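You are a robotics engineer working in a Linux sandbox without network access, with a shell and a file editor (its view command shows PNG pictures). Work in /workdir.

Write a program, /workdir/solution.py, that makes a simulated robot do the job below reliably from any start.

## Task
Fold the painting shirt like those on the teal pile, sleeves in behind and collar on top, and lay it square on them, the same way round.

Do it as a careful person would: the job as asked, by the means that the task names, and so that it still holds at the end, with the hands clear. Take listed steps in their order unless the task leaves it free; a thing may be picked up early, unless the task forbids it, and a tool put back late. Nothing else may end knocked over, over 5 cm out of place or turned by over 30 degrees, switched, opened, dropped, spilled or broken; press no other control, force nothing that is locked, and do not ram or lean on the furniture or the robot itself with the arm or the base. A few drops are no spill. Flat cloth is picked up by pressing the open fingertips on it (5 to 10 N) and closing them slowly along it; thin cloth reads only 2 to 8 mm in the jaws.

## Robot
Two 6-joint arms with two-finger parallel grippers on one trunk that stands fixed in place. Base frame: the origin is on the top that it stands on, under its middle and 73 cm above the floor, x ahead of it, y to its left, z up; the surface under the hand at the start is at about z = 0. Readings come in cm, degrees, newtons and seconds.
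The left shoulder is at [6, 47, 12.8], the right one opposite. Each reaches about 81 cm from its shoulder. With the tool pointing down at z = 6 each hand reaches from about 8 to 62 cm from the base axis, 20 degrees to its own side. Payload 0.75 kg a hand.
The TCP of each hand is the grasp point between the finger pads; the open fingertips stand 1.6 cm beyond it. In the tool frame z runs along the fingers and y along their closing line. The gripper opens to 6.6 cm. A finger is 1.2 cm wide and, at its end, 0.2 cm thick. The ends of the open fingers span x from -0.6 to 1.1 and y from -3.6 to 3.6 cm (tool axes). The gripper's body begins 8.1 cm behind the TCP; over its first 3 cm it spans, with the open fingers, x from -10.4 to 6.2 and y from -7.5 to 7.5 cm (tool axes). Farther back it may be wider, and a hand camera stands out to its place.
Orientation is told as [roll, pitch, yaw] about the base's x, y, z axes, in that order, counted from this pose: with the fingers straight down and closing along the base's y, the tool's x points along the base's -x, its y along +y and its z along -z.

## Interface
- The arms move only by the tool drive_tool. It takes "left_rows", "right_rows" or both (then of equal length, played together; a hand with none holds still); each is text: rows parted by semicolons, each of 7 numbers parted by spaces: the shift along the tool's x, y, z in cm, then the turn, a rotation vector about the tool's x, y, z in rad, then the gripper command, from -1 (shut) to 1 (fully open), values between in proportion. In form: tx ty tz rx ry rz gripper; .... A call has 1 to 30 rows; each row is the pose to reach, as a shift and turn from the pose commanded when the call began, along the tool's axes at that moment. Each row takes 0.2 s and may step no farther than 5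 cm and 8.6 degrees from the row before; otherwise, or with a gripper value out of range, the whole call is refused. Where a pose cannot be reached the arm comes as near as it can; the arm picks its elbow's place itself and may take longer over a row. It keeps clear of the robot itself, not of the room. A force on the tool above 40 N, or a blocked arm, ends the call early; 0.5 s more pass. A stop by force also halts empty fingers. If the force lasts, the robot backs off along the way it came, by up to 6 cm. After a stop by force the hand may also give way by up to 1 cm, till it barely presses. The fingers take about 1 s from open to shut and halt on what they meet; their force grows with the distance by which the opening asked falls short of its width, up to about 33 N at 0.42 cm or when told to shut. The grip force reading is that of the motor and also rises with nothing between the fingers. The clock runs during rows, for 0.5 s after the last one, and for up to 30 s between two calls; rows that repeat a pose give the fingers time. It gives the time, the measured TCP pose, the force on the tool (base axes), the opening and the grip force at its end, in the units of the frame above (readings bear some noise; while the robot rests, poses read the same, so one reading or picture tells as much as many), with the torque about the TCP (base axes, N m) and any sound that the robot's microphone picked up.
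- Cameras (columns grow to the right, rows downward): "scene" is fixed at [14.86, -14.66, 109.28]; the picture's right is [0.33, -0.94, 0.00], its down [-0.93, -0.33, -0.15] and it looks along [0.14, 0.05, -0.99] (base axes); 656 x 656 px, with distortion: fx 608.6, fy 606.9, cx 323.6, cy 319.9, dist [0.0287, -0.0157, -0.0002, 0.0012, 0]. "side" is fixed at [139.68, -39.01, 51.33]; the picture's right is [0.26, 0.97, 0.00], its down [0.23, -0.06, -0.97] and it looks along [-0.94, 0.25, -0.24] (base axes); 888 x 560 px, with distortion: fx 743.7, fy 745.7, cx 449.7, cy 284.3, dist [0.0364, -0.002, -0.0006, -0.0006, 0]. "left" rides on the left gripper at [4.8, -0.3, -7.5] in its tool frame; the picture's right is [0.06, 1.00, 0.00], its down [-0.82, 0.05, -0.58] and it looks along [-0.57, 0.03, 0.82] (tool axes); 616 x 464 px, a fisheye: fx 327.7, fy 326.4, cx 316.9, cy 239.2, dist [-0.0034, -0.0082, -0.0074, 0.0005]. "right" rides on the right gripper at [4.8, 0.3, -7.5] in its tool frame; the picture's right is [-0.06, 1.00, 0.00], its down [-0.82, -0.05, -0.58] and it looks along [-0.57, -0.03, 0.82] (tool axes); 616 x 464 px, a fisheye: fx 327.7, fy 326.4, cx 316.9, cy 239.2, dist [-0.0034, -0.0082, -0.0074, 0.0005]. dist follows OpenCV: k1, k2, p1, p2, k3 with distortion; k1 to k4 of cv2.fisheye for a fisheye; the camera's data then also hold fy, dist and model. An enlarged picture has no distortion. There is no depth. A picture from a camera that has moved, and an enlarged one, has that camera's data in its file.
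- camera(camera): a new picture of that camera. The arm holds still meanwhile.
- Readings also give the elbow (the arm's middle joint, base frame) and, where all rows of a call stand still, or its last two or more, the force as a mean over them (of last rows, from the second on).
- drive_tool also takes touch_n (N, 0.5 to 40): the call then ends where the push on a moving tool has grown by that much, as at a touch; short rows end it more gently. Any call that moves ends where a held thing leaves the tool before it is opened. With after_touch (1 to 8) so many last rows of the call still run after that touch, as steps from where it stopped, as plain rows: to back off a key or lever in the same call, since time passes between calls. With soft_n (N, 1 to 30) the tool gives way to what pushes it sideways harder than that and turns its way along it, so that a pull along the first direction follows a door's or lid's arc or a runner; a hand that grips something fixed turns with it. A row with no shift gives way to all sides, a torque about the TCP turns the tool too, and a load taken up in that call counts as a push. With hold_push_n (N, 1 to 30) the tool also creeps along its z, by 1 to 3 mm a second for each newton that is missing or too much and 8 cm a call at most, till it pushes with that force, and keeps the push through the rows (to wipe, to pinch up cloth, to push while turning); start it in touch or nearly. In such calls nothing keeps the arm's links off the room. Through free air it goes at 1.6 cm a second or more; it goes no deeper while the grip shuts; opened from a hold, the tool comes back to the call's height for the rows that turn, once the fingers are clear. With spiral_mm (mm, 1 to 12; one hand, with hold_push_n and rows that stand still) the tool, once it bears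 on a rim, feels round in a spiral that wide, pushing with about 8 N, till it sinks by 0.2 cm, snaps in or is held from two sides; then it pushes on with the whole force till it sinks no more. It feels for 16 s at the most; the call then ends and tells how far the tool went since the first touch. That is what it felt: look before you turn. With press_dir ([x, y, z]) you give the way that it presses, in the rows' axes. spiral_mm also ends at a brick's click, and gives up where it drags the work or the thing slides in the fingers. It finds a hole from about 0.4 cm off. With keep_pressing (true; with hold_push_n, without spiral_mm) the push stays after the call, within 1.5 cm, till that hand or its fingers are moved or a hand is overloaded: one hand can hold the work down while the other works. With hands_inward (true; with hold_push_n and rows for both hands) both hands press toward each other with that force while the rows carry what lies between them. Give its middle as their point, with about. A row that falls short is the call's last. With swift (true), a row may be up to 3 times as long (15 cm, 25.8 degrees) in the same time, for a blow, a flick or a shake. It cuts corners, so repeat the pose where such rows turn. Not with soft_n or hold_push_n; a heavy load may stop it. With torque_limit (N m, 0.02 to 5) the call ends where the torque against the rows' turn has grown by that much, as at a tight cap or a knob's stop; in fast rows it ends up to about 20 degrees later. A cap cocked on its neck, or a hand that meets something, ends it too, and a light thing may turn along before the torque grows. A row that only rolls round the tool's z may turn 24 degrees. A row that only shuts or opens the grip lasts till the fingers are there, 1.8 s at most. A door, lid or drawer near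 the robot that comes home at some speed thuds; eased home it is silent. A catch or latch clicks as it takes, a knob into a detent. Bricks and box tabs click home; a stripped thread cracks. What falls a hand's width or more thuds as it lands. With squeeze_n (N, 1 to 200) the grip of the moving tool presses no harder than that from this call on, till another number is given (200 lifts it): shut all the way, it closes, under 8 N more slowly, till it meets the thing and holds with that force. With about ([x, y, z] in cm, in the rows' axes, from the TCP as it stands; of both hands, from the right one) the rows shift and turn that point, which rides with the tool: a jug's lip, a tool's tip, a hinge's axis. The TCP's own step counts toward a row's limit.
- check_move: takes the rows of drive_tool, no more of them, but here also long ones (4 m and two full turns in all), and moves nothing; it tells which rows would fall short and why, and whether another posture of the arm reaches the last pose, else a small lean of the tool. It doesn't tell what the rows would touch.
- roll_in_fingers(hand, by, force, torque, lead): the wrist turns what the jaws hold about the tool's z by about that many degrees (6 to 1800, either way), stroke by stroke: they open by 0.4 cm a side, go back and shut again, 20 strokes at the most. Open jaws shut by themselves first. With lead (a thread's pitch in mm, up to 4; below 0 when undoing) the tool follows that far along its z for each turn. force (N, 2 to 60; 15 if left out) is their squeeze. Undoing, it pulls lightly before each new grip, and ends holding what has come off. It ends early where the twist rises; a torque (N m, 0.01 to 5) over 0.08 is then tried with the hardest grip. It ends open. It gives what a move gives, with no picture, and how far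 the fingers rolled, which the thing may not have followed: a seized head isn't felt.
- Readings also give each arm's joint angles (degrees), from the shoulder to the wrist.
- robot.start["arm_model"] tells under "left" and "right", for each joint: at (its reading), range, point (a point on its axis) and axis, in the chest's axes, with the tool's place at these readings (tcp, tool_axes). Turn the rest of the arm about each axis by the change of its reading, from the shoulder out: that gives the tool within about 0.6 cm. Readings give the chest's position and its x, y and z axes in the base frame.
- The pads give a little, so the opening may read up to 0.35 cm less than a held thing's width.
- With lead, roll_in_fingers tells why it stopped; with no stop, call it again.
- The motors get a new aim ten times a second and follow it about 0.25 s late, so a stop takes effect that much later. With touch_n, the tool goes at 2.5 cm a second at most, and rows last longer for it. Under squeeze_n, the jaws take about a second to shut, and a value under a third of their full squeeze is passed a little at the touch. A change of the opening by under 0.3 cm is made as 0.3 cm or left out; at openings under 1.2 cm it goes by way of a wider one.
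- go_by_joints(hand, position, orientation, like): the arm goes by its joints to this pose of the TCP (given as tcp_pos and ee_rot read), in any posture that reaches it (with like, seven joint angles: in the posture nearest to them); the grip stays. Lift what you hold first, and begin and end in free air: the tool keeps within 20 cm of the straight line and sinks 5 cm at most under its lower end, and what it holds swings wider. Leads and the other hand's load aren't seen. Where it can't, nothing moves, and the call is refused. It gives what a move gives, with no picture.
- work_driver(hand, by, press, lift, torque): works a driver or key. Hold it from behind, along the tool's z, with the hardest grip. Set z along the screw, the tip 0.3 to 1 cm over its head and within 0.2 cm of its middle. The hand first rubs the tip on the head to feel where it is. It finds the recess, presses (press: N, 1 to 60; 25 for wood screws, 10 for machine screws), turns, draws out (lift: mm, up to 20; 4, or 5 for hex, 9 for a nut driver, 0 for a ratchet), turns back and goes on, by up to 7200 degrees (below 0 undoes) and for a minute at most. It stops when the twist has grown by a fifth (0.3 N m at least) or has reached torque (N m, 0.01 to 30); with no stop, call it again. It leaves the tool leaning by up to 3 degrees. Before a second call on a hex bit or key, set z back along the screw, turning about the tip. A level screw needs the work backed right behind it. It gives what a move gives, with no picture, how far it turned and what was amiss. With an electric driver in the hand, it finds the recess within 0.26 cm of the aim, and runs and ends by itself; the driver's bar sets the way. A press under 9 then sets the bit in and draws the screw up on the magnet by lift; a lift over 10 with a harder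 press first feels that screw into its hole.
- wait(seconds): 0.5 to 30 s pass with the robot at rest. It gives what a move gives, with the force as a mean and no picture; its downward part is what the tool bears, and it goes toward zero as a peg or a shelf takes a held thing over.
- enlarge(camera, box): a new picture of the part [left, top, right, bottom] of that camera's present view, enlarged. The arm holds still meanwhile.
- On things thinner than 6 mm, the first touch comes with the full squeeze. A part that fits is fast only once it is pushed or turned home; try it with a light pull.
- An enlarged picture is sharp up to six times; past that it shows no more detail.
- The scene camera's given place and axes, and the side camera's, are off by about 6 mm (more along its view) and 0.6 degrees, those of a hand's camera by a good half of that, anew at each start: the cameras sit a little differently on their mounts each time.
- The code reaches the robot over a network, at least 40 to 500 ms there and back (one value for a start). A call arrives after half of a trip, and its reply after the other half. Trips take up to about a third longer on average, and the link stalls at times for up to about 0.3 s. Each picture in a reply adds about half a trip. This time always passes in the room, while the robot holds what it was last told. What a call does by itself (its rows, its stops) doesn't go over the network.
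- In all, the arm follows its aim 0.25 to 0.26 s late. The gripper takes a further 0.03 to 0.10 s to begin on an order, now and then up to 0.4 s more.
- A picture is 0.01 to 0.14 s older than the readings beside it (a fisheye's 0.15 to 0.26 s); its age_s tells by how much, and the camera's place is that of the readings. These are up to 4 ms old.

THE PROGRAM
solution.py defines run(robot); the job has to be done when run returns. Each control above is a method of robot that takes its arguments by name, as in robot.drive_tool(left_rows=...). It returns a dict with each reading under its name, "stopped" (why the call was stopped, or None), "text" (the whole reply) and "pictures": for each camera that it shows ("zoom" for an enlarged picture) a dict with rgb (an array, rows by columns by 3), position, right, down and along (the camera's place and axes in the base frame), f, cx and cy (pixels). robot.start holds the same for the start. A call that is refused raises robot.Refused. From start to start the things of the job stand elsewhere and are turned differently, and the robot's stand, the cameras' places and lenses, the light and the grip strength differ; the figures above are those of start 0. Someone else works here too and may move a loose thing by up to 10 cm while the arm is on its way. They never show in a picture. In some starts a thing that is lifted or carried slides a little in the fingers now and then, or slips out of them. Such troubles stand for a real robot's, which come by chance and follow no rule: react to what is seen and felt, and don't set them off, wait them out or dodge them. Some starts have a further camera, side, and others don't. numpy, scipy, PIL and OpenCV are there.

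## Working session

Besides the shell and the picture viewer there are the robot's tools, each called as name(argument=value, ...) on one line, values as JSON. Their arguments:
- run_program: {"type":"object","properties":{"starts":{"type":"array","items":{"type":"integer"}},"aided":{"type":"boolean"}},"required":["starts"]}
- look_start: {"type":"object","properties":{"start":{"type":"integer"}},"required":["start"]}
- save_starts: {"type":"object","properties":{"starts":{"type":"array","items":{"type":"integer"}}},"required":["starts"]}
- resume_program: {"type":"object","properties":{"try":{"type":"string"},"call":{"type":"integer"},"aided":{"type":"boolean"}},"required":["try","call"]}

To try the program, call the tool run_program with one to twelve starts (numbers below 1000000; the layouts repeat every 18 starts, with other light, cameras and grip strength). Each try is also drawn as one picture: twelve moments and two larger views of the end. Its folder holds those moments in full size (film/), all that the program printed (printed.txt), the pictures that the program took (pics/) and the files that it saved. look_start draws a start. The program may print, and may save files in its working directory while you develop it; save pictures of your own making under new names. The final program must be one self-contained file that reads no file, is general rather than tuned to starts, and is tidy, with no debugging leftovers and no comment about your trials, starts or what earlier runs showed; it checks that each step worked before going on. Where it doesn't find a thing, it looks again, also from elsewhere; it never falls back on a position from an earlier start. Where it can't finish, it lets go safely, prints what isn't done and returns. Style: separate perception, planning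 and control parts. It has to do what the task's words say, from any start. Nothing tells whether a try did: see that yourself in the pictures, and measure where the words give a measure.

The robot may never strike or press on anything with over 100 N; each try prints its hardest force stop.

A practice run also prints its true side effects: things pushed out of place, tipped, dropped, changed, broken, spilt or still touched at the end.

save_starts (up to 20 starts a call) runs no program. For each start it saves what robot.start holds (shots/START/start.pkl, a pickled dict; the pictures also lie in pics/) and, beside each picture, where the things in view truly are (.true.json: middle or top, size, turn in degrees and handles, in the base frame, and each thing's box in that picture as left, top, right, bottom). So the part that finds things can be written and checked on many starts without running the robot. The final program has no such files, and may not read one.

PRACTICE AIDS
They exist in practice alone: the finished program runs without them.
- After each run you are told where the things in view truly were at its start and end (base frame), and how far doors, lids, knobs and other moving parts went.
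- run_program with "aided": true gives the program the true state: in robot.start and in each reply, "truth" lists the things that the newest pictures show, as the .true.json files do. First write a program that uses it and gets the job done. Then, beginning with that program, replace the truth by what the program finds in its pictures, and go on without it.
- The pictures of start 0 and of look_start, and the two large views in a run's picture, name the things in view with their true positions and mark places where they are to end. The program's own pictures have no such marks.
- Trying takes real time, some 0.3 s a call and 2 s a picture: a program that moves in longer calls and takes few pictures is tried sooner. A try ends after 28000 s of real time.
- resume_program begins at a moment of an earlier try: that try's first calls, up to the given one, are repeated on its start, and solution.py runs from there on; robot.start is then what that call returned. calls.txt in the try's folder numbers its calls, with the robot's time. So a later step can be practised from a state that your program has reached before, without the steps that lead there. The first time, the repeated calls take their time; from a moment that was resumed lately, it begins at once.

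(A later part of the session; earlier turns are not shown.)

```bash
cd /workdir && cat dev/s2_see.py
```

```text
# ---------------------------------------------------------------------------
# Perception: pictures and top views
# ---------------------------------------------------------------------------

CELL = 0.25
CORNER = np.array([-8.0, -50.0])
GRID = CORNER + CELL * np.stack(np.meshgrid(np.arange(296), np.arange(496), indexing="ij"), axis=-1)


def lifted(points, z):
    points = np.asarray(points, float)
    return np.concatenate([points, np.full(points.shape[:-1] + (1,), z)], axis=-1)


def project(camera, points):
    """The column and row at which each point shows; far outside the picture if it doesn't."""
    offset = np.asarray(points, float) - camera["position"]
    x, y, z = (offset @ np.asarray(camera[axis], float) for axis in ("right", "down", "along"))
    k = camera.get("dist")
    if camera.get("model") == "fisheye":
        radius = np.hypot(x, y) + 1e-9
        angle = np.arctan2(radius, z)
        scale = angle * np.polyval([k[3], k[2], k[1], k[0], 1.0], angle ** 2) / radius
        u, v, shown = x * scale, y * scale, angle < 1.0
    else:
        u, v = x / np.maximum(z, 1.0), y / np.maximum(z, 1.0)
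        square = u * u + v * v
        shown = (z > 1.0) & (square < 2.0)
        if k is not None:
            scale = np.polyval([k[4], k[1], k[0], 1.0], square)
            u, v = (u * scale + 2 * k[2] * u * v + k[3] * (square + 2 * u * u),
                    v * scale + 2 * k[3] * u * v + k[2] * (square + 2 * v * v))
    pixels = np.stack([camera["f"] * u + camera["cx"], camera.get("fy", camera["f"]) * v + camera["cy"]], axis=-1)
    return np.where(shown[..., None], pixels, -1e4)


def in_picture(camera, pixels, margin=2.0):
    """Which pixels lie in the picture and, for a hand's camera, beside or between its open fingers."""
    rows, columns = camera["rgb"].shape[:2]
    shown = np.all((pixels > margin) & (pixels < np.array([columns, rows]) - 1.0 - margin), axis=-1)
    if camera.get("model") == "fisheye":
        aside, below = np.abs(pixels[..., 0] - camera["cx"]), pixels[..., 1] - camera["cy"]
        shown &= (below + margin < np.clip(0.4 * aside - 104.0, -74.0, -15.0)) | (aside + margin < 58.0 + 0.16 * below)
    return shown


def at_pixels(image, pixels):
    return ndimage.map_coordinates(image, [pixels[..., 1], pixels[..., 0]], order=1, mode="nearest")


def adjusted(camera, error):
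    """The camera shifted by error[:3] and turned by error[3:] (degrees)."""
    turn = turn_matrix(np.radians(error[3:]))
    return {**camera, "position": np.asarray(camera["position"], float) + error[:3],
            **{axis: turn @ np.asarray(camera[axis], float) for axis in ("right", "down", "along")}}


def colours(camera):
    """How much greener, bluer and brighter than the wooden top each pixel is, as logarithms."""
    logs = np.log(cv2.GaussianBlur(np.asarray(camera["rgb"], np.float32), (0, 0), 0.8) + 2.0)
    pixels = project(camera, lifted(GRID[40:220:2, 20:420:2], 0.0))
    columns, rows = pixels[in_picture(camera, pixels)].astype(int).T
    table = logs[rows, columns] if len(rows) > 200 else logs.reshape(-1, 3)
    wood = table[(table[:, 0] > table[:, 2] + 0.2) & (table[:, 1] > table[:, 2] + 0.05)]
    logs = logs - np.median(wood if len(wood) > 50 else table, axis=0)
    return logs[..., 1] - logs[..., 0], logs[..., 2] - logs[..., 0], logs.mean(axis=-1)


def disc(radius):
    size = 2 * int(round(radius / CELL)) + 1
    return cv2.getStructuringElement(cv2.MORPH_ELLIPSE, (size, size))


def grown(mask, by):
    """The mask with its edge moved out by so many cm, or in if by is negative."""
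    operation = cv2.dilate if by > 0 else cv2.erode
    return operation(mask.astype(np.uint8), disc(abs(by))) > 0


def signed_distance(mask):
    """The distance to the mask's edge in cells, negative inside."""
    return np.where(mask, 0.5 - ndimage.distance_transform_edt(mask), ndimage.distance_transform_edt(~mask) - 0.5)


def sample(field, points):
    cells = (np.asarray(points, float) - CORNER) / CELL
    return ndimage.map_coordinates(np.asarray(field, np.float32), np.moveaxis(cells, -1, 0), order=1, mode="nearest")


def outline(mask, smoothing=0.3):
    """The mask's edge as evenly spaced points, counterclockwise."""
    contours, _ = cv2.findContours(mask.astype(np.uint8), cv2.RETR_EXTERNAL, cv2.CHAIN_APPROX_NONE)
    points = CORNER + CELL * max(contours, key=len)[:, 0, ::-1]
    points = ndimage.gaussian_filter1d(points, smoothing / CELL, axis=0, mode="wrap")
    following = np.roll(points, -1, axis=0)
    if np.sum(points[:, 0] * following[:, 1] - points[:, 1] * following[:, 0]) < 0:
        points = points[::-1]
    points = np.vstack([points, points[:1]])
    walked = np.concatenate([[0.0], np.cumsum(np.linalg.norm(np.diff(points, axis=0), axis=1))])
    return np.column_stack([np.interp(np.arange(0.0, walked[-1], CELL), walked, points[:, k]) for k in (0, 1)])


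@dataclass
class TopView:
    """The table as seen from straight above, true to scale at one height."""
    cloth: np.ndarray
    seen: np.ndarray
    petals: np.ndarray
    shade: np.ndarray

    @classmethod
    def of(cls, camera, z):
        pixels = project(camera, lifted(GRID, z))
        shown = in_picture(camera, pixels)
        green, blue, bright = (at_pixels(channel, pixels) for channel in colours(camera))
        purple = grown(grown(shown & (green < -0.2) & (blue > 0.1) & (bright > -1.6), -0.25), 0.25)
        white = shown & (green < 0.32) & (blue > 0.3) & (bright > -0.1) & grown(purple, 3.5)
        flower = purple | white
        cloth = (shown & (green > 0.32) & (blue > 0.4)) | flower
        cloth |= grown(grown(cloth, 0.5), -0.5) & grown(flower, 1.0)
        holes, count = ndimage.label(~cloth)
        cloth |= (np.bincount(holes.ravel()) * CELL ** 2 < 12.0)[holes]
        robot = grown(grown(~cloth & (bright < -0.55) & (blue > 0.08), -0.5), 0.75)
        return cls(cloth, shown & (cloth | ~robot), purple.astype(float) - white, bright)

    def filled_in(self, other):
        gaps = ~grown(self.seen, -0.5) & other.seen
        return TopView(*(np.where(gaps, getattr(other, name), getattr(self, name))
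                         for name in ("cloth", "seen", "petals", "shade")))

    def shirt(self, pile=None):
        """The largest stretch of cloth that isn't the pile, or None."""
        cloth = self.cloth if pile is None else self.cloth & (outside(pile, PILE_HALF, GRID) > 2.2)
        pieces, count = ndimage.label(grown(grown(cloth, -0.25), 0.25))
        areas = np.bincount(pieces.ravel(), minlength=2)[1:] * CELL ** 2
        return pieces == 1 + np.argmax(areas) if areas.max() > 60.0 else None

    def cut_off(self, mask):
        """The points at which the mask runs out of sight."""
        return GRID[mask & grown(~self.seen & (np.linalg.norm(GRID, axis=-1) > 9.0), 0.5)]


def matched(camera, view, z):
    """The hand camera turned so that it shows the cloth's edge where the view has it."""
    edge = GRID[view.cloth & ~grown(view.cloth, -0.25) & grown(view.seen, -1.0)]
    points = lifted(edge, z)
    points = points[in_picture(camera, project(camera, points), 12.0)]
    if len(points) < 60:
        return camera
    green, blue, _ = colours(camera)
    distance = signed_distance(ndimage.binary_fill_holes((green > 0.32) & (blue > 0.4)))

    def misfit(error):
        off = at_pixels(distance, project(adjusted(camera, error), points)) / 3.0 + 0.3
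        return np.concatenate([np.arcsinh(off) / np.sqrt(1.0 + np.abs(off) / 4.0) * np.sqrt(60.0 / len(points)),
                               error[:3] / 0.4, error[3:] / 2.5])

    guesses = [np.array([0.0, 0.0, 0.0, x, y, 0.0]) for x, y in ((0, 0), (3, 3), (3, -3), (-3, 3), (-3, -3))]
    fits = [optimize.least_squares(misfit, guess, max_nfev=30,
                                   jac=lambda error: optimize.approx_fprime(error, misfit, 0.05))
            for guess in guesses]
    return adjusted(camera, min(fits, key=lambda fit: fit.cost).x)


def edge_shift(camera, mask, around, z, reach=3.5):
    """By how much the cloth under the fingers, as the hand's camera shows it, lies off the mask."""
    steps = CELL * np.arange(-28, 29)
    near = np.stack(np.meshgrid(steps, steps, indexing="ij"), axis=-1)
    pixels = project(camera, lifted(around + near, z))
    green, blue, bright = (at_pixels(channel, pixels) for channel in colours(camera))
    table = (np.abs(green) < 0.16) & (blue < 0.25) & (bright > -0.8)
    shown = (((green > 0.32) & (blue > 0.4)).astype(float) - table) * in_picture(camera, pixels)
    shown *= np.exp(-np.sum(near ** 2, axis=-1) / 40.0) * CELL ** 2
    steps = CELL * np.arange(-28 - int(reach / CELL), 29 + int(reach / CELL))
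    wide = np.stack(np.meshgrid(steps, steps, indexing="ij"), axis=-1)
    known = np.tanh(-CELL * sample(signed_distance(mask), around + wide) / 0.3)
    score = cv2.matchTemplate(known.astype(np.float32), shown.astype(np.float32), cv2.TM_CCORR)
    shifts = -wide[28:-28, 28:-28]
    best = np.argmax(score - 0.3 * np.sum(shifts ** 2, axis=-1))
    return shifts.reshape(-1, 2)[best]


def find_fingertip(camera, tip, fingers):
    """The pixel of the shut fingers' point, looked for near where the readings put it, or None."""
    expected, behind = project(camera, [tip, tip - fingers])
    scale, way = np.linalg.norm(project(camera, tip + camera["right"]) - expected), unit(expected - behind)
    green, _, bright = colours(camera)
    rows, columns = np.nonzero((bright < -0.5) & (green < 0.32))
    pixels = np.column_stack([columns, rows]).astype(float)
    along, across = (pixels - expected) @ way / scale, (pixels - expected) @ [-way[1], way[0]] / scale
    near = (np.abs(across) < 3.2) & (np.abs(along) < 4.0)
    if near.sum() < 10 or abs(along[near].max()) > 3.2:
        return None
    point = near & (along > along[near].max() - 0.5)
    if np.ptp(across[point]) > 1.5:
        return None
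    return expected + scale * ((along[near].max() + 0.1) * way + across[point].mean() * np.array([-way[1], way[0]]))


def mounting_error(camera, tips, pixels):
    """How the camera truly sits, from the pixels at which it shows fingertips whose places are known."""
    def misfit(error):
        return np.concatenate([(project(adjusted(camera, error), tips) - pixels).ravel() / 2.0,
                               error[:3] / [0.5, 0.5, 0.8], error[3:] / 0.5])

    return optimize.least_squares(misfit, np.zeros(6), loss="soft_l1", f_scale=2.0).x


# ---------------------------------------------------------------------------
# Perception: the pile and the shirt
# ---------------------------------------------------------------------------

PILE_HALF = np.array([11.45, 9.45])
PILE_TOP = 4.2
PILE_FLOWER = 6.1

# Half the outline of the open shirt: down from the collar's tips, and out from its middle line.
HALF_SHIRT = np.array([(1.3, 0.0), (1.2, 2.3), (0.75, 4.3), (0.0, 5.3), (0.7, 5.9), (3.3, 13.9), (5.0, 18.0),
                       (10.5, 24.7), (18.9, 18.9), (16.8, 15.9), (42.9, 15.5)])
WHOLE_SHIRT = np.vstack([HALF_SHIRT[::-1], HALF_SHIRT[1:] * [1, -1]])
CUFF, HEM = HALF_SHIRT[7], HALF_SHIRT[-1]
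FOLD_LINE = 9.1


def outside(place, half, points):
    """How far points lie outside a rectangle with the given half sizes."""
    return np.linalg.norm(np.maximum(np.abs(place.local(points)) - half, 0.0), axis=-1)


def find_flowers(view):
    """Each flower print as (clearness, place), best first; the heading is only known up to quarter turns."""
    x, y = np.meshgrid(*[CELL * np.arange(-22, 23)] * 2, indexing="ij")
    ring = (np.hypot(x, y) > 1.5) & (np.hypot(x, y) < 4.8)
    wave = ring * np.exp(4j * np.arctan2(y, x)) / ring.sum()
    response = cv2.filter2D(view.petals, -1, wave.real) + 1j * cv2.filter2D(view.petals, -1, wave.imag)
    clearness = np.abs(response)
    flowers = []
    for cell in np.argwhere((clearness > 0.12) & (clearness == ndimage.maximum_filter(clearness, 33))):
        peak = (np.linalg.norm(GRID - GRID[tuple(cell)], axis=-1) < 1.5) * np.maximum(
            clearness - 0.8 * clearness[tuple(cell)], 0.0)
        middle = np.tensordot(peak, GRID, 2) / peak.sum()
        flowers.append((clearness[tuple(cell)], Place(middle, np.degrees(np.angle(response[tuple(cell)])) / 4)))
    return sorted(flowers, key=lambda flower: -flower[0])


def find_stack(view, near=None):
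    """The middle and heading of a folded shirt with its flower up, if given within reach of near; or None."""
    inner = np.array([(x, y) for x in np.linspace(-10, 10, 11) for y in np.linspace(-8, 8, 9)])
    best, best_score = None, 0.85
    for clearness, flower in find_flowers(view):
        for quarter in range(4):
            heading = wrapped(flower.heading + 90.0 * quarter)
            place = Place(flower.origin - PILE_FLOWER * direction(heading), heading)
            if near is not None and (place.differs(near)[0] > 16.0 or place.differs(near)[1] > 45.0):
                continue
            seen = sample(view.seen, place.points(inner))
            score = (sample(view.cloth, place.points(inner)) @ seen) / max(seen.sum(), 30.0) + 0.3 * clearness
            if score > best_score:
                best, best_score = place, score
    return best


def whole_flower(view, place):
    return sample(view.seen, place.points([(PILE_FLOWER + x, y) for x in (-3, 3) for y in (-3, 3)])).min() > 0.5


def pile_moved(view, pile):
    """Whether the view shows bare table where the pile was, or a stretch of cloth that is neither pile nor shirt."""
    footprint = (outside(pile, PILE_HALF - 3.0, GRID) == 0.0) & view.seen
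    shirt = view.shirt(pile)
    stray = view.cloth & (outside(pile, PILE_HALF, GRID) > 3.5) & (True if shirt is None else ~grown(shirt, 1.0))
    return area(footprint & ~view.cloth) > 15.0 or area(grown(stray, -0.5)) > 20.0


def resampled(line, distances):
    walked = np.concatenate([[0.0], np.cumsum(np.linalg.norm(np.diff(line, axis=0), axis=1))])
    return np.column_stack([np.interp(distances, walked, line[:, k]) for k in (0, 1)])


@dataclass
class Neckline:
    """The collar on the cloth's outline; the place's heading points from it into the shirt."""
    place: Place
    misfit: float
    edge: np.ndarray

    def shoulder(self, side, along):
        """The point so far along the edge from the collar's middle, and the way out of the cloth there."""
        root = self.place.points(resampled(HALF_SHIRT, [8.0])[0] * [1, side])
        index = np.argmin(np.linalg.norm(self.edge - root, axis=1)) - int(round(side * (along - 8.0) / CELL))
        before, point, after = (self.edge[(index + step) % len(self.edge)] for step in (-7, 0, 7))
        return point, direction(bearing(after - before) - 90.0)

    def reach(self, side):
        """The farthest that the outline is still where the open shirt's shoulder is, and runs as that does."""
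        for along in np.arange(17.0, 8.0, -0.5):
            point, out = self.shoulder(side, along)
            drop = side * wrapped(bearing(resampled(HALF_SHIRT, [along])[0] * [1, side]) - bearing(self.place.local(point)))
            if drop < 14.0 and abs(wrapped(bearing(out) - self.place.heading - 160.0 * side)) < 33.0:
                return along
        return 8.0


def find_neckline(mask, span=9.5):
    edge = outline(mask)
    steps = np.arange(-int(span / CELL), int(span / CELL) + 1)
    pieces = edge[(np.arange(len(edge))[:, None] + steps) % len(edge)] @ [1.0, 1j]
    best = None
    for stretch in (0.92, 1.0, 1.08):
        for depth in (1.0, 1.6):
            half = HALF_SHIRT[:7].copy()
            half[:3, 0] *= depth
            model = resampled(half * stretch, np.abs(steps) * CELL) * np.column_stack([np.ones(len(steps)), -np.sign(steps)])
            model = ndimage.gaussian_filter1d(model, 0.3 / CELL, axis=0, mode="nearest") @ [1.0, 1j]
            weight = np.where(np.abs(steps) * CELL < 7.0, 1.0, 0.4)
            weight /= weight.sum()
            centred, middle = model - model @ weight, pieces @ weight
            turn = (pieces - middle[:, None]) @ (weight * np.conj(centred))
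            turn /= np.abs(turn)
            misfit = np.sqrt(np.abs(pieces - middle[:, None] - turn[:, None] * centred) ** 2 @ weight)
            k = int(np.argmin(misfit))
            if best is None or misfit[k] < best.misfit:
                origin = middle[k] - turn[k] * (model @ weight)
                best = Neckline(Place(np.array([origin.real, origin.imag]), np.degrees(np.angle(turn[k]))),
                                misfit[k], edge)
    return best


def clean_shoulder(view, neckline, side):
    """How far from the collar's middle the shoulder runs straight, with no fold lying on it."""
    shade = ndimage.gaussian_filter(view.shade, 0.25 / CELL)
    strip = np.array([(-inward, aside) for inward in np.arange(0.9, 3.3, 0.25) for aside in np.arange(-1.0, 1.1, 0.25)])
    _, first = neckline.shoulder(side, 8.5)
    for along in np.arange(8.0, 17.1, 0.5):
        point, out = neckline.shoulder(side, along + 0.5)
        creased = np.ptp(sample(shade, Place(point, bearing(out)).points(strip))) > 0.45
        if creased or out @ first < np.cos(np.radians(24.0)):
            return along - 0.5
    return 17.0


def outer_tips(mask):
    """The points that stick out of the cloth as (point, way out), those to the right and far from its middle first."""
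    edge, middle = outline(mask, 0.5), GRID[mask].mean(axis=0)
    reach = np.linalg.norm(edge - middle, axis=1)
    peaks = np.flatnonzero(reach == ndimage.maximum_filter1d(reach, int(5.0 / CELL), mode="wrap"))
    peaks = sorted(peaks, key=lambda k: -reach[k] - 0.35 * (edge[k] - middle) @ [0.3, -0.95])
    return [(edge[k], unit(edge[k] - middle)) for k in peaks]


def edge_along(mask, start, way, limit=40.0):
    """How far from start the cloth ends in the given direction."""
    steps = np.arange(0.0, limit, 0.1)
    inside = np.flatnonzero(sample(mask, start + np.outer(steps, way)) > 0.4)
    return steps[inside[-1]] if len(inside) else 0.0


def polygon_mask(points):
    cells = np.round(16 * (np.asarray(points) - CORNER) / CELL).astype(np.int32)[:, ::-1]
    return cv2.fillPoly(np.zeros(GRID.shape[:2], np.uint8), [np.ascontiguousarray(cells)], 1, shift=4) > 0


def area(mask):
    return mask.sum() * CELL ** 2


@dataclass
class Spread:
    """A shirt lying lengthwise; the place's origin is between the collar's tips and its heading toward the hem."""
    place: Place
    mask: np.ndarray

    def side(self, side, ahead):
        """How far out from the middle line the cloth reaches."""
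        return edge_along(self.mask, self.place.point(ahead), direction(self.place.heading + 90.0 * side), 30.0)

    def top(self, left):
        return 12.0 - edge_along(self.mask, self.place.point(12.0, left), direction(self.place.heading + 180.0), 18.0)

    def hem(self, left):
        return 25.0 + edge_along(self.mask, self.place.point(25.0, left), direction(self.place.heading), 25.0)

    def cuff(self, side):
        """The sleeve's upper outer corner, in the shirt's own axes."""
        edge = self.place.local(outline(self.mask))
        return edge[np.argmax(edge @ [-0.2, side] - 100.0 * (edge[:, 0] > 24.0))]


def fit_shirt(view, mask, headings, folded=()):
    """Where the shirt's outline, without the sides that are folded in, fits the mask best."""
    distance, visible = CELL * signed_distance(mask), grown(view.seen, -1.0)
    model = resampled(np.vstack([WHOLE_SHIRT, WHOLE_SHIRT[:1]]), np.arange(0.0, 172.0, 1.0))
    for side in folded:
        model = model[side * model[:, 1] < FOLD_LINE - 2.0]
    weight = np.where(np.abs(model[:, 1]) > 16.5, 0.2, np.where(model[:, 0] > 42.0, 0.4, 1.0))
    middle, own_middle = GRID[mask].mean(axis=0), np.array([21.0, -3.6 * sum(folded)])

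    def misfit(guess):
        place = Place(guess[:2], guess[2])
        points = place.points(model)
        return np.append(weight * sample(distance, points) * (0.2 + 0.8 * sample(visible, points)),
                         np.maximum(np.linalg.norm(place.points(own_middle) - middle) - 5.0, 0.0) * np.ones(30))

    fits = [optimize.least_squares(misfit, [*Place(middle, heading).points(-own_middle), heading], loss="soft_l1",
                                   f_scale=0.5, x_scale=[1.0, 1.0, 3.0], max_nfev=30,
                                   jac=lambda guess: optimize.approx_fprime(guess, misfit, 0.1))
            for heading in headings]
    best = min(fits, key=lambda fit: fit.cost).x
    return Spread(Place(best[:2], wrapped(best[2])), mask)


def find_spread(view, mask, neckline, laid):
    """The shirt, if it lies at full length; laid tells that its collar is known to be toward the robot."""
    if area(mask) > 1000.0:
        spread = fit_shirt(view, mask, (-15.0, 15.0) if laid else np.arange(0.0, 360.0, 60.0))
        if area(mask & polygon_mask(spread.place.points(WHOLE_SHIRT))) > 0.85 * area(mask):
            return spread
    if laid or neckline.misfit < 0.3:
        spread = fit_strip(Spread(neckline.place if neckline.misfit < 0.3 else
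                                  Place(np.array([GRID[mask][:, 0].min(), GRID[mask][:, 1].mean()]), 0.0), mask))
        if spread.hem(0.0) > 33.0 and spread.top(0.0) < 4.0:
            return spread
    return None


def wrinkled(view, spread):
    """The area of the body on which light and shade show folds."""
    body = polygon_mask(spread.place.points([(6.0, -12.0), (6.0, 12.0), (38.0, 12.0), (38.0, -12.0)]))
    ridges = ndimage.gaussian_filter(view.shade, 0.35 / CELL) - ndimage.gaussian_filter(view.shade, 1.2 / CELL)
    return area(body & grown(spread.mask, -2.5) & (np.abs(ridges) > 0.05))


def open_faults(view, spread):
    """What keeps the shirt from lying open, as shares of what can be put up with; the cuffs may be tucked under."""
    whole = polygon_mask(spread.place.points(WHOLE_SHIRT))
    ahead, out = np.moveaxis(spread.place.local(GRID), -1, 0)
    hem = max(np.median([spread.hem(left) for left in range(-12, 13, 2)]), HEM[0] - 3.5)
    missing = grown(whole, -1.0) & ~spread.mask & view.seen & (np.abs(out) < HEM[1]) & (ahead < hem - 1.0)
    return {"body": area(missing) / 12.0,
            "sleeves": max(CUFF[1] - side * spread.cuff(side)[1] for side in (1, -1)) / 7.0,
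            "wrinkles": wrinkled(view, spread) / 25.0,
            "beyond": area(spread.mask & ~grown(whole, 1.5)) / 30.0}


def side_fold_faults(spread, side):
    rows = np.arange(5.0, 40.0, 1.0)
    edge = np.array([spread.side(side, row) for row in rows])
    slope, middle = np.polyfit(rows - 22.0, edge, 1)
    return {"off the line": abs(middle - FOLD_LINE) / 2.0, "askew": abs(slope) * 42.0 / 3.0,
            "uneven": np.abs(edge - middle - slope * (rows - 22.0)).max() / 1.8}


def fit_strip(spread):
    """The shirt with its sides folded in, placed by its long edges and its collar."""
    rows = np.arange(6.0, 38.0, 1.0)
    middles = [(spread.side(1, row) - spread.side(-1, row)) / 2 for row in rows]
    slope, offset = np.polyfit(rows, middles, 1)
    strip = Spread(Place(spread.place.point(0.0, offset), spread.place.heading + np.degrees(np.arctan(slope))),
                   spread.mask)
    tips = np.mean([min(strip.top(side * out) for out in np.arange(3.0, 8.0, 0.25)) for side in (1, -1)])
    return Spread(Place(strip.place.point(tips), strip.place.heading), spread.mask)


def strip_faults(strip):
    sides = np.array([[strip.side(side, row) for row in np.arange(4.0, 40.0, 1.0)] for side in (1, -1)])
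    width = np.median(sides.sum(axis=0))
    return {"width": abs(width - 2 * PILE_HALF[1]) / 2.2,
            "bulge": (sides.max() - width / 2) / 1.8,
            "dent": (width / 2 - sides.min()) / 3.0,
            "length": abs(np.median([strip.hem(out) for out in range(-6, 7)]) - HEM[0]) / 3.0}


@dataclass
class Box:
    """A rectangle that cloth fills, and by how much the outline departs from it."""
    place: Place
    half: np.ndarray
    sticking_out: float
    hollow: float


def fit_box(mask, guess):
    """The box, turned by about guess, that the mask fills; its rear end may be ragged."""
    edge, fits = outline(mask), []
    for heading in guess + np.arange(-20.0, 20.1, 1.0):
        local = Place(np.zeros(2), heading).local(edge)
        low, high = np.percentile(local, [[3, 12], [88, 88]], axis=0)[:, [0, 1], [0, 1]]
        beyond = np.max(np.maximum(low - local, local - high), axis=1)
        fits.append((np.mean(np.minimum(np.abs(beyond), 1.5)), heading, low, high, beyond))
    _, heading, low, high, beyond = min(fits, key=lambda fit: fit[0])
    place = Place(Place(np.zeros(2), heading).points((low + high) / 2), wrapped(heading))
    return Box(place, (high - low) / 2 + 0.1, beyond.max(), -beyond.min())


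@dataclass
class Packet:
    """The folded shirt; the place's origin is its middle and its heading points to the fold."""
    place: Place
    half: np.ndarray
    flower: np.ndarray
    faults: dict


def ridged(view, mask, box):
    """The area on top of a folded shirt, apart from its flower and collar, on which the shading shows ridges."""
    ahead, aside = np.moveaxis(box.place.local(GRID), -1, 0)
    ahead += box.half[0]
    plain = (grown(mask, -1.25) & ~grown(grown(view.petals != 0, 2.0), -1.25) & (ahead > 3.0)
             & (np.hypot(ahead / 8.5, aside / 6.8) > 1.0))
    fine, coarse = (ndimage.gaussian_filter(view.shade * plain, width / CELL)
                    / np.maximum(ndimage.gaussian_filter(1.0 * plain, width / CELL), 1e-3) for width in (0.3, 1.5))
    return area(plain & (np.abs(fine - coarse) > 0.08))


def fit_packet(view, mask):
    """The folded shirt with its faults, as shares of what can be put up with; None if its flower isn't on top."""
    flowers = [(clearness, flower) for clearness, flower in find_flowers(view) if sample(mask, [flower.origin])[0] > 0.5]
    if not flowers:
        return None
    clearness, flower = flowers[0]
    quarters = np.round((bearing(flower.origin - GRID[mask].mean(axis=0)) - flower.heading) / 90)
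    box = fit_box(mask, flower.heading + 90.0 * quarters)
    ahead, aside = box.place.local(outline(mask)).T
    tips = np.mean([ahead[side * aside > 2.0].min(initial=0.0) for side in (1, -1)])
    half = np.array([(box.half[0] - tips) / 2, box.half[1]])
    place = Place(box.place.point(box.half[0] - half[0]), box.place.heading)
    middle = place.local(flower.origin)
    return Packet(place, half, middle, {
        "length": abs(half[0] - PILE_HALF[0]) / 1.1, "width": abs(half[1] - PILE_HALF[1]) / 1.1,
        "sticking out": box.sticking_out / 1.5, "hollow": box.hollow / 3.5, "off the middle": abs(middle[1]) / 2.0,
        "ridges": ridged(view, mask, box) / 14.0, "creased flower": 0.33 / clearness})
```

```bash
cd /workdir && cat dev/s3_control.py
```

```text
# ---------------------------------------------------------------------------
# Control: arm geometry
# ---------------------------------------------------------------------------

SHOULDER = {hand: np.array([6.0, 47.0 * SIDE[hand], 12.8]) for hand in HANDS}
TOOL_DOWN = np.diag([-1.0, 1.0, -1.0])
WRIST_TO_TCP = 20.0
WRIST_REACH = 57.0
WRIST_ROLL = 163.0
FINGERTIP = 1.6
FULL_OPENING = 6.6
ARM_LENGTH = 60.6
COLUMN_CLEARANCE = 19.0
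LONGEST_ROW = 4.9
PARKED = {"left": (29.0, 56.0, 31.0), "right": (30.0, -48.0, 28.0)}
EXTRA_LEANS = np.array([(x, y) for x in range(-90, 91, 2) for y in range(-90, 91, 2) if np.hypot(x, y) <= 90], float)


@dataclass
class Pose:
    position: np.ndarray
    axes: np.ndarray

    def shifted(self, shift):
        return Pose(self.position + np.asarray(shift, float), self.axes)

    def toward(self, other, share):
        turn = Rotation.from_matrix(self.axes.T @ other.axes).as_rotvec()
        return Pose(self.position + share * (other.position - self.position),
                    self.axes @ turn_matrix(share * turn))

    def angle_to(self, other):
        return np.degrees(Rotation.from_matrix(self.axes.T @ other.axes).magnitude())

    @property
    def tip(self):
        return self.position + FINGERTIP * self.axes[:, 2]

    @property
    def yaw(self):
        """The turn about the vertical that remains once the lean is taken out."""
        upright = Rotation.align_vectors([[0, 0, -1.0]], [self.axes[:, 2]])[0].as_matrix() @ self.axes
        return bearing(-upright[:2, 0])

    @property
    def lean(self):
        return np.degrees(np.arccos(np.clip(-self.axes[2, 2], -1.0, 1.0))) * unit(self.axes[:2, 2])


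def outward(hand, point):
    return unit(np.asarray(point, float)[:2] - SHOULDER[hand][:2])


def tool_pose(tip, yaw, lean=(0.0, 0.0)):
    """The pose with the fingertips at tip, closing across yaw, and pointing lean degrees off straight down."""
    axes = turn_matrix(np.radians([lean[1], -lean[0], 0.0])) @ turn_matrix([0, 0, np.radians(yaw)]) @ TOOL_DOWN
    return Pose(np.asarray(tip, float) - FINGERTIP * axes[:, 2], axes)


def pointing(leans):
    """The direction of the fingers for each lean."""
    angle = np.radians(np.linalg.norm(leans, axis=-1, keepdims=True))
    return np.concatenate([np.radians(leans) * np.sinc(angle / np.pi), -np.cos(angle)], axis=-1)


def within_reach(hand, tip, fingers, spare=0.0):
    """For each finger direction, whether the wrist is neither too far out, too near the robot nor bent too far."""
    wrist = np.asarray(tip, float) - (WRIST_TO_TCP + FINGERTIP) * fingers
    arm = wrist - SHOULDER[hand]
    length, span = np.linalg.norm(arm, axis=1), np.linalg.norm(arm[:, :2], axis=1)
    aside = SIDE[hand] * wrist[:, 1]
    clear = wrist[:, 0] > 17.8 - 0.25 * aside
    slope = np.arctan2(span, arm[:, 2]) + np.arccos(np.minimum(length / ARM_LENGTH, 1.0))
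    bend = np.sin(slope) * np.sum(arm[:, :2] * fingers[:, :2], axis=1) / span + np.cos(slope) * fingers[:, 2]
    body = np.asarray(tip, float) - 11.0 * fingers - SHOULDER[hand]
    clear &= np.linalg.norm(body[:, :2], axis=1) > COLUMN_CLEARANCE
    return clear & (length > 16.0) & (length < WRIST_REACH - spare) & (bend > np.cos(np.radians(118.0)))


def leaning_pose(hand, tip, yaw, lean=(0.0, 0.0), level=False):
    """tool_pose with the least further lean that the arm needs, or None; level keeps the fingertips equally high."""
    way = bearing(outward(hand, tip))
    yaw = way + np.clip(yaw - way if abs(yaw - way) < 215.0 else wrapped(yaw - way), -WRIST_ROLL, WRIST_ROLL)
    leans = np.asarray(lean, float) + EXTRA_LEANS
    cost = np.linalg.norm(EXTRA_LEANS, axis=1)
    if level:
        askew = np.abs(leans @ direction(yaw + 90.0))
        cost = np.where((askew < 12.0) & (np.linalg.norm(leans, axis=1) < 52.0), cost + 6.0 * askew, np.inf)
    cost[~within_reach(hand, tip, pointing(leans))] = np.inf
    best = np.argmin(cost)
    return tool_pose(tip, yaw, leans[best]) if np.isfinite(cost[best]) else None


def hand_pose(hand, tip, yaw, lean=(0.0, 0.0), level=False):
    pose = leaning_pose(hand, tip, yaw, lean, level)
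    if pose is None:
        raise Setback(f"the {hand} hand can't reach {np.round(tip, 1)}")
    return pose


def arm_joints(hand, pose):
    """How far the shoulder and the elbow are bent, and how far out the wrist is."""
    arm = pose.position - WRIST_TO_TCP * pose.axes[:, 2] - SHOULDER[hand]
    half, span = np.arccos(min(np.linalg.norm(arm) / ARM_LENGTH, 1.0)), np.linalg.norm(arm[:2])
    return np.degrees([np.arctan2(span, arm[2]) - half, 2.0 * half]), span


@dataclass(frozen=True)
class Slack:
    """Friction holds the shoulder and the elbow back while they lift, so the command has to lead the hand."""
    lifting: tuple = (0.0, 0.0)
    lead: tuple = (0.0, 0.0, 0.0)

    def after(self, hand, last, pose):
        (bends, span), radial = arm_joints(hand, pose), at_height(outward(hand, pose.position), 0.0)
        lifting = np.clip(self.lifting + (arm_joints(hand, last)[0] - bends) / 0.8, 0.0, 1.0)
        lags = np.radians([0.0156 * span - 0.6, -0.15] + lifting * [0.0414 * span + 0.6, 1.1])
        elbow = SHOULDER[hand] + ARM_LENGTH / 2 * np.dot(direction(bends[0]), [[0.0, 0.0, 1.0], radial])
        change = np.cross(np.cross(radial, [0.0, 0.0, 1.0]), lags @ (pose.position - [SHOULDER[hand], elbow])) - self.lead
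        room = max(LONGEST_ROW - np.linalg.norm(pose.position - last.position), 0.0)
        return Slack(lifting, self.lead + unit(change) * min(np.linalg.norm(change), room))


def jaw_yaw(hand, point, closing, near=None):
    """The yaw, nearest to near or to the arm's own direction, at which the jaws close along the given line."""
    near = bearing(outward(hand, point)) if near is None else near
    return near + wrapped(bearing(closing) + 90.0 - near, 180.0)


# ---------------------------------------------------------------------------
# Control: motion
# ---------------------------------------------------------------------------

class Arms:
    """Moves the hands along paths given in the base frame."""

    ROWS_PER_CALL = 30
    TURN_PER_ROW = 8.0
    LOOK_HEIGHT = 4.5
    RETRY_TILTS = (0.0, 7.0, -6.0)

    def __init__(self, robot):
        self.robot = robot
        self.reading = robot.start if "time" in robot.start else robot.wait(seconds=0.5)
        self.offset = {hand: np.zeros(3) for hand in HANDS}
        self.aim = {hand: self.pose(hand) for hand in HANDS}
        self.slack = {hand: Slack() for hand in HANDS}
        self.jaws = {hand: self.opening(hand) if self.opening(hand) > 1.5 else 0.0 for hand in HANDS}

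    def pose(self, hand):
        turn = Rotation.from_euler("xyz", self.reading[f"{hand}_ee_rot"], degrees=True)
        return Pose(self.reading[f"{hand}_tcp_pos"] - self.offset[hand], turn.as_matrix() @ TOOL_DOWN)

    def register(self, hand, shift):
        """Notes by how much this hand's readings are off from the top view, where it now works."""
        self.aim[hand] = self.aim[hand].shifted(self.offset[hand] - at_height(shift, 0.0))
        self.offset[hand] = at_height(shift, 0.0)

    def reachable(self, hand, pose):
        """The pose itself, or the same fingertips with the lean that the arm needs."""
        tip = pose.tip + self.offset[hand]
        if within_reach(hand, tip, pose.axes[None, :, 2], spare=-1.5)[0]:
            return pose
        leaning = leaning_pose(hand, tip, pose.yaw, pose.lean)
        return pose if leaning is None else leaning.shifted(-self.offset[hand])

    def opening(self, hand):
        return self.reading[f"{hand}_opening"]

    def drive(self, steps, **options):
        """One call with a list of (pose, jaw opening) for each hand; returns how many of the rows were run."""
        rows, slacks = {}, {}
        for hand, sequence in steps.items():
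            last, slack = self.aim[hand], self.slack[hand]
            start, numbers, slacks[hand] = last.shifted(slack.lead), [], []
            for pose, jaws in sequence:
                slack, last = slack if "hold_push_n" in options else slack.after(hand, last, pose), pose
                slacks[hand].append(slack)
                numbers.append((*start.axes.T @ (pose.position + slack.lead - start.position),
                                *Rotation.from_matrix(start.axes.T @ pose.axes).as_rotvec(),
                                2.0 * jaws / FULL_OPENING - 1.0))
            rows[f"{hand}_rows"] = "; ".join(" ".join(f"{value:.4f}" for value in row) for row in numbers)
        self.reading = self.robot.drive_tool(**rows, **options)
        short = re.search(r"(\w+) hand out of reach.*?row (\d+)", self.reading["text"])
        done = int(short[2]) if short else len(next(iter(steps.values())))
        for hand, sequence in steps.items():
            (self.aim[hand], self.jaws[hand]), self.slack[hand] = sequence[done - 1], slacks[hand][done - 1]
            if self.reading["stopped"] or (short and short[1] == hand):
                self.aim[hand], self.slack[hand] = self.pose(hand), Slack()
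        return done

    def subdivided(self, stops, step):
        """The stops, each a pose for every hand, with as many more between them as rows of that length need."""
        last, rows = self.aim, []
        for stop in stops:
            count = int(np.ceil(max(max(np.linalg.norm(pose.position - last[hand].position) / step,
                                        last[hand].angle_to(pose) / self.TURN_PER_ROW, 1.0)
                                    for hand, pose in stop.items()) - 1e-6))
            rows += [{hand: last[hand].toward(pose, (k + 1) / count) for hand, pose in stop.items()}
                     for k in range(count)]
            last = stop
        return rows

    def follow(self, paths, step=4.0, jaws=None, **options):
        """Runs through equally long lists of poses, one list a hand, at about step cm a row."""
        stops = self.subdivided([dict(zip(paths, poses)) for poses in zip(*paths.values())], step)
        stops = [{hand: self.reachable(hand, pose) for hand, pose in stop.items()} for stop in stops]
        shortfalls = 0
        while stops:
            stops = self.subdivided(stops, min(step + 1.5, LONGEST_ROW))
            rows = stops[:self.ROWS_PER_CALL]
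            done = self.drive({hand: [(row[hand], self.jaws[hand] if jaws is None else jaws) for row in rows]
                               for hand in paths}, **options)
            shortfalls += done < len(rows)
            if self.reading["stopped"] or shortfalls > 6:
                raise Setback(self.reading["stopped"] or "the way is out of reach")
            stops = stops[done:]

    def move(self, poses, **options):
        self.follow({hand: [pose] for hand, pose in poses.items()}, **options)

    def set_jaws(self, hands, opening, rows=1, **options):
        self.drive({hand: [(self.aim[hand], self.jaws[hand] + (opening - self.jaws[hand]) * (k + 1) / rows)
                           for k in range(rows)] for hand in hands}, **options)

    def settle(self, poses):
        """Takes out what the soft joints leave of the way, sideways; returns the poses to ask for."""
        return {hand: pose.shifted(0.8 * (pose.position - self.pose(hand).position) * [1, 1, 0])
                for hand, pose in poses.items()}

    def arrive(self, paths, **options):
        """Follows the paths and then makes up for what the hands have fallen short by."""
        self.follow(paths, **options)
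        self.move(self.settle({hand: path[-1] for hand, path in paths.items()}))

    def press(self, hand, steps, push):
        """Runs the steps while the hand presses straight down."""
        down = self.aim[hand].axes.T @ [0.0, 0.0, -1.0]
        return self.drive({hand: steps}, hold_push_n=push, press_dir=down.tolist())

    def take_hold(self, hand, pinch, push=8.0):
        """Presses the open fingertips on the cloth and shuts them along it; returns where they took hold."""
        sweep = at_height(-pinch.out * pinch.opening / 2, 0.0)
        self.press(hand, [(self.aim[hand], pinch.opening)] * 5, push)
        grip = Pose(self.pose(hand).position + sweep, pinch.pose.axes)
        done = self.press(hand, [(self.aim[hand].shifted(share * sweep), pinch.opening * (1 - share))
                                 for share in (0.25, 0.5, 0.75, 1.0)], push)
        if done < 4 or self.reading["stopped"]:
            self.set_jaws([hand], 0.0, 2)
        else:
            self.aim[hand] = self.aim[hand].shifted([0, 0, self.pose(hand).position[2] - self.aim[hand].position[2]])
        return grip

    def pinch(self, pinches, least):
        """Takes hold with each hand, anew with the jaws tilted while they hold less than that much cloth."""
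        grips = {}
        for tilt in self.RETRY_TILTS:
            rest = {hand: pinch.tilted(tilt) for hand, pinch in pinches.items() if hand not in grips}
            poses = {hand: pinch.pose for hand, pinch in rest.items()}
            self.move({hand: pose.shifted([0, 0, 3.0]) for hand, pose in poses.items()}, step=1.5,
                      jaws=max(pinch.opening for pinch in rest.values()))
            self.move({hand: pose.shifted([0, 0, 1.0]) for hand, pose in self.settle(poses).items()}, step=1.5)
            for hand, pinch in rest.items():
                grip = self.take_hold(hand, pinch)
                if self.holds(hand) and self.opening(hand) > least:
                    grips[hand] = grip
                else:
                    self.drive({hand: [(self.aim[hand].shifted(at_height(pinch.out * opening / 2, 0.3)), opening)
                                       for opening in (1.5, 3.0)]})
            if len(grips) == len(pinches):
                return grips
        raise Missed("the jaws took too little cloth")

    def slide(self, paths, jaws=1.5, push=4.0):
        """Presses the fingertips on the cloth at the paths' first poses and takes it along them."""
        self.hover({hand: path[0] for hand, path in paths.items()}, 1.2, jaws)
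        self.set_jaws(paths, jaws, 6, hold_push_n=push)
        self.drive({hand: [(pose.shifted([0, 0, 1.2]), jaws) for pose in path[1:]] for hand, path in paths.items()},
                   hold_push_n=push)
        self.move({hand: self.aim[hand].shifted([0, 0, 8.0]) for hand in paths}, step=2.5)

    def feel_table(self, hand, pose):
        """The height at which the readings have the fingertips when these touch the table, or None if it isn't there."""
        self.hover({hand: pose}, 1.8 - pose.tip[2])
        self.press(hand, [(self.aim[hand], FULL_OPENING)] * 9, 3.0)
        height = self.pose(hand).tip[2]
        self.move({hand: pose.shifted([0, 0, 11.0])})
        return height if -0.3 < height < 1.5 else None

    def holds(self, hand):
        return self.jaws[hand] == 0.0 and 0.07 < self.opening(hand) < 2.0

    def check_grips(self, hands):
        for hand in hands:
            if not self.holds(hand):
                raise Setback(f"the cloth has slipped out of the {hand} hand")

    def release(self, strokes, opening=2.2, rise=8.0):
        """Opens the jaws, strokes the pinched edge flat along the given shifts and lifts the hands."""
        self.set_jaws(strokes, opening, 2)
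        self.follow({hand: [hand_pose(hand, self.aim[hand].tip + at_height(stroke, up), self.aim[hand].yaw,
                                      self.aim[hand].lean) for up in (0.3, rise)]
                     for hand, stroke in strokes.items()}, step=2.0)

    def release_edge(self, hands, out):
        """Opens the jaws outward, so that the cloth stays where the inner fingertips have it, and lifts the hands."""
        self.drive({hand: [(self.aim[hand].shifted(at_height(out * opening / 2, 0.0)), opening)
                           for opening in (1.5, 3.0)] for hand in hands})
        self.follow({hand: [self.aim[hand].shifted(at_height(1.5 * out, up)) for up in (0.5, 9.0)] for hand in hands},
                    step=2.0)

    def go(self, hand, pose):
        """Goes by the joints through free air, which also makes the commanded pose a known one again."""
        self.register(hand, (0.0, 0.0))
        turn = Rotation.from_matrix(pose.axes @ TOOL_DOWN).as_euler("xyz", degrees=True)
        way = bearing(outward(hand, pose.position))
        posture = [-SIDE[hand] * way, 0.0, 0.0, 90.0, 0.0, 70.0, SIDE[hand] * wrapped(pose.yaw - way)]
        try:
            self.reading = self.robot.go_by_joints(hand=hand, position=pose.position.tolist(),
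                                                   orientation=turn.tolist(), like=[float(a) for a in posture])
        except self.robot.Refused as refusal:
            raise Setback(str(refusal)) from refusal
        self.aim[hand], self.slack[hand] = self.pose(hand) if self.reading["stopped"] else pose, Slack()

    def hover(self, poses, height, jaws=FULL_OPENING):
        """Brings the hands over the poses, and down to that height above them."""
        for hand, pose in sorted(poses.items(), key=lambda item: item[1].tip[0]):
            self.go(hand, hand_pose(hand, at_height(pose.tip, 14.0), pose.yaw, pose.lean))
        self.follow({hand: [pose.shifted([0, 0, height + 5.0]), pose.shifted([0, 0, height])]
                     for hand, pose in poses.items()}, step=3.0, jaws=jaws)

    def park(self, hands=HANDS):
        """Takes the hands out of the way; first the one that is farther out, as the other would run into it."""
        for hand in sorted(hands, key=lambda hand: -self.aim[hand].position[0]):
            pose = hand_pose(hand, PARKED[hand], 0.0)
            if np.linalg.norm(self.aim[hand].position - pose.position) > 0.1:
                self.go(hand, pose)
```

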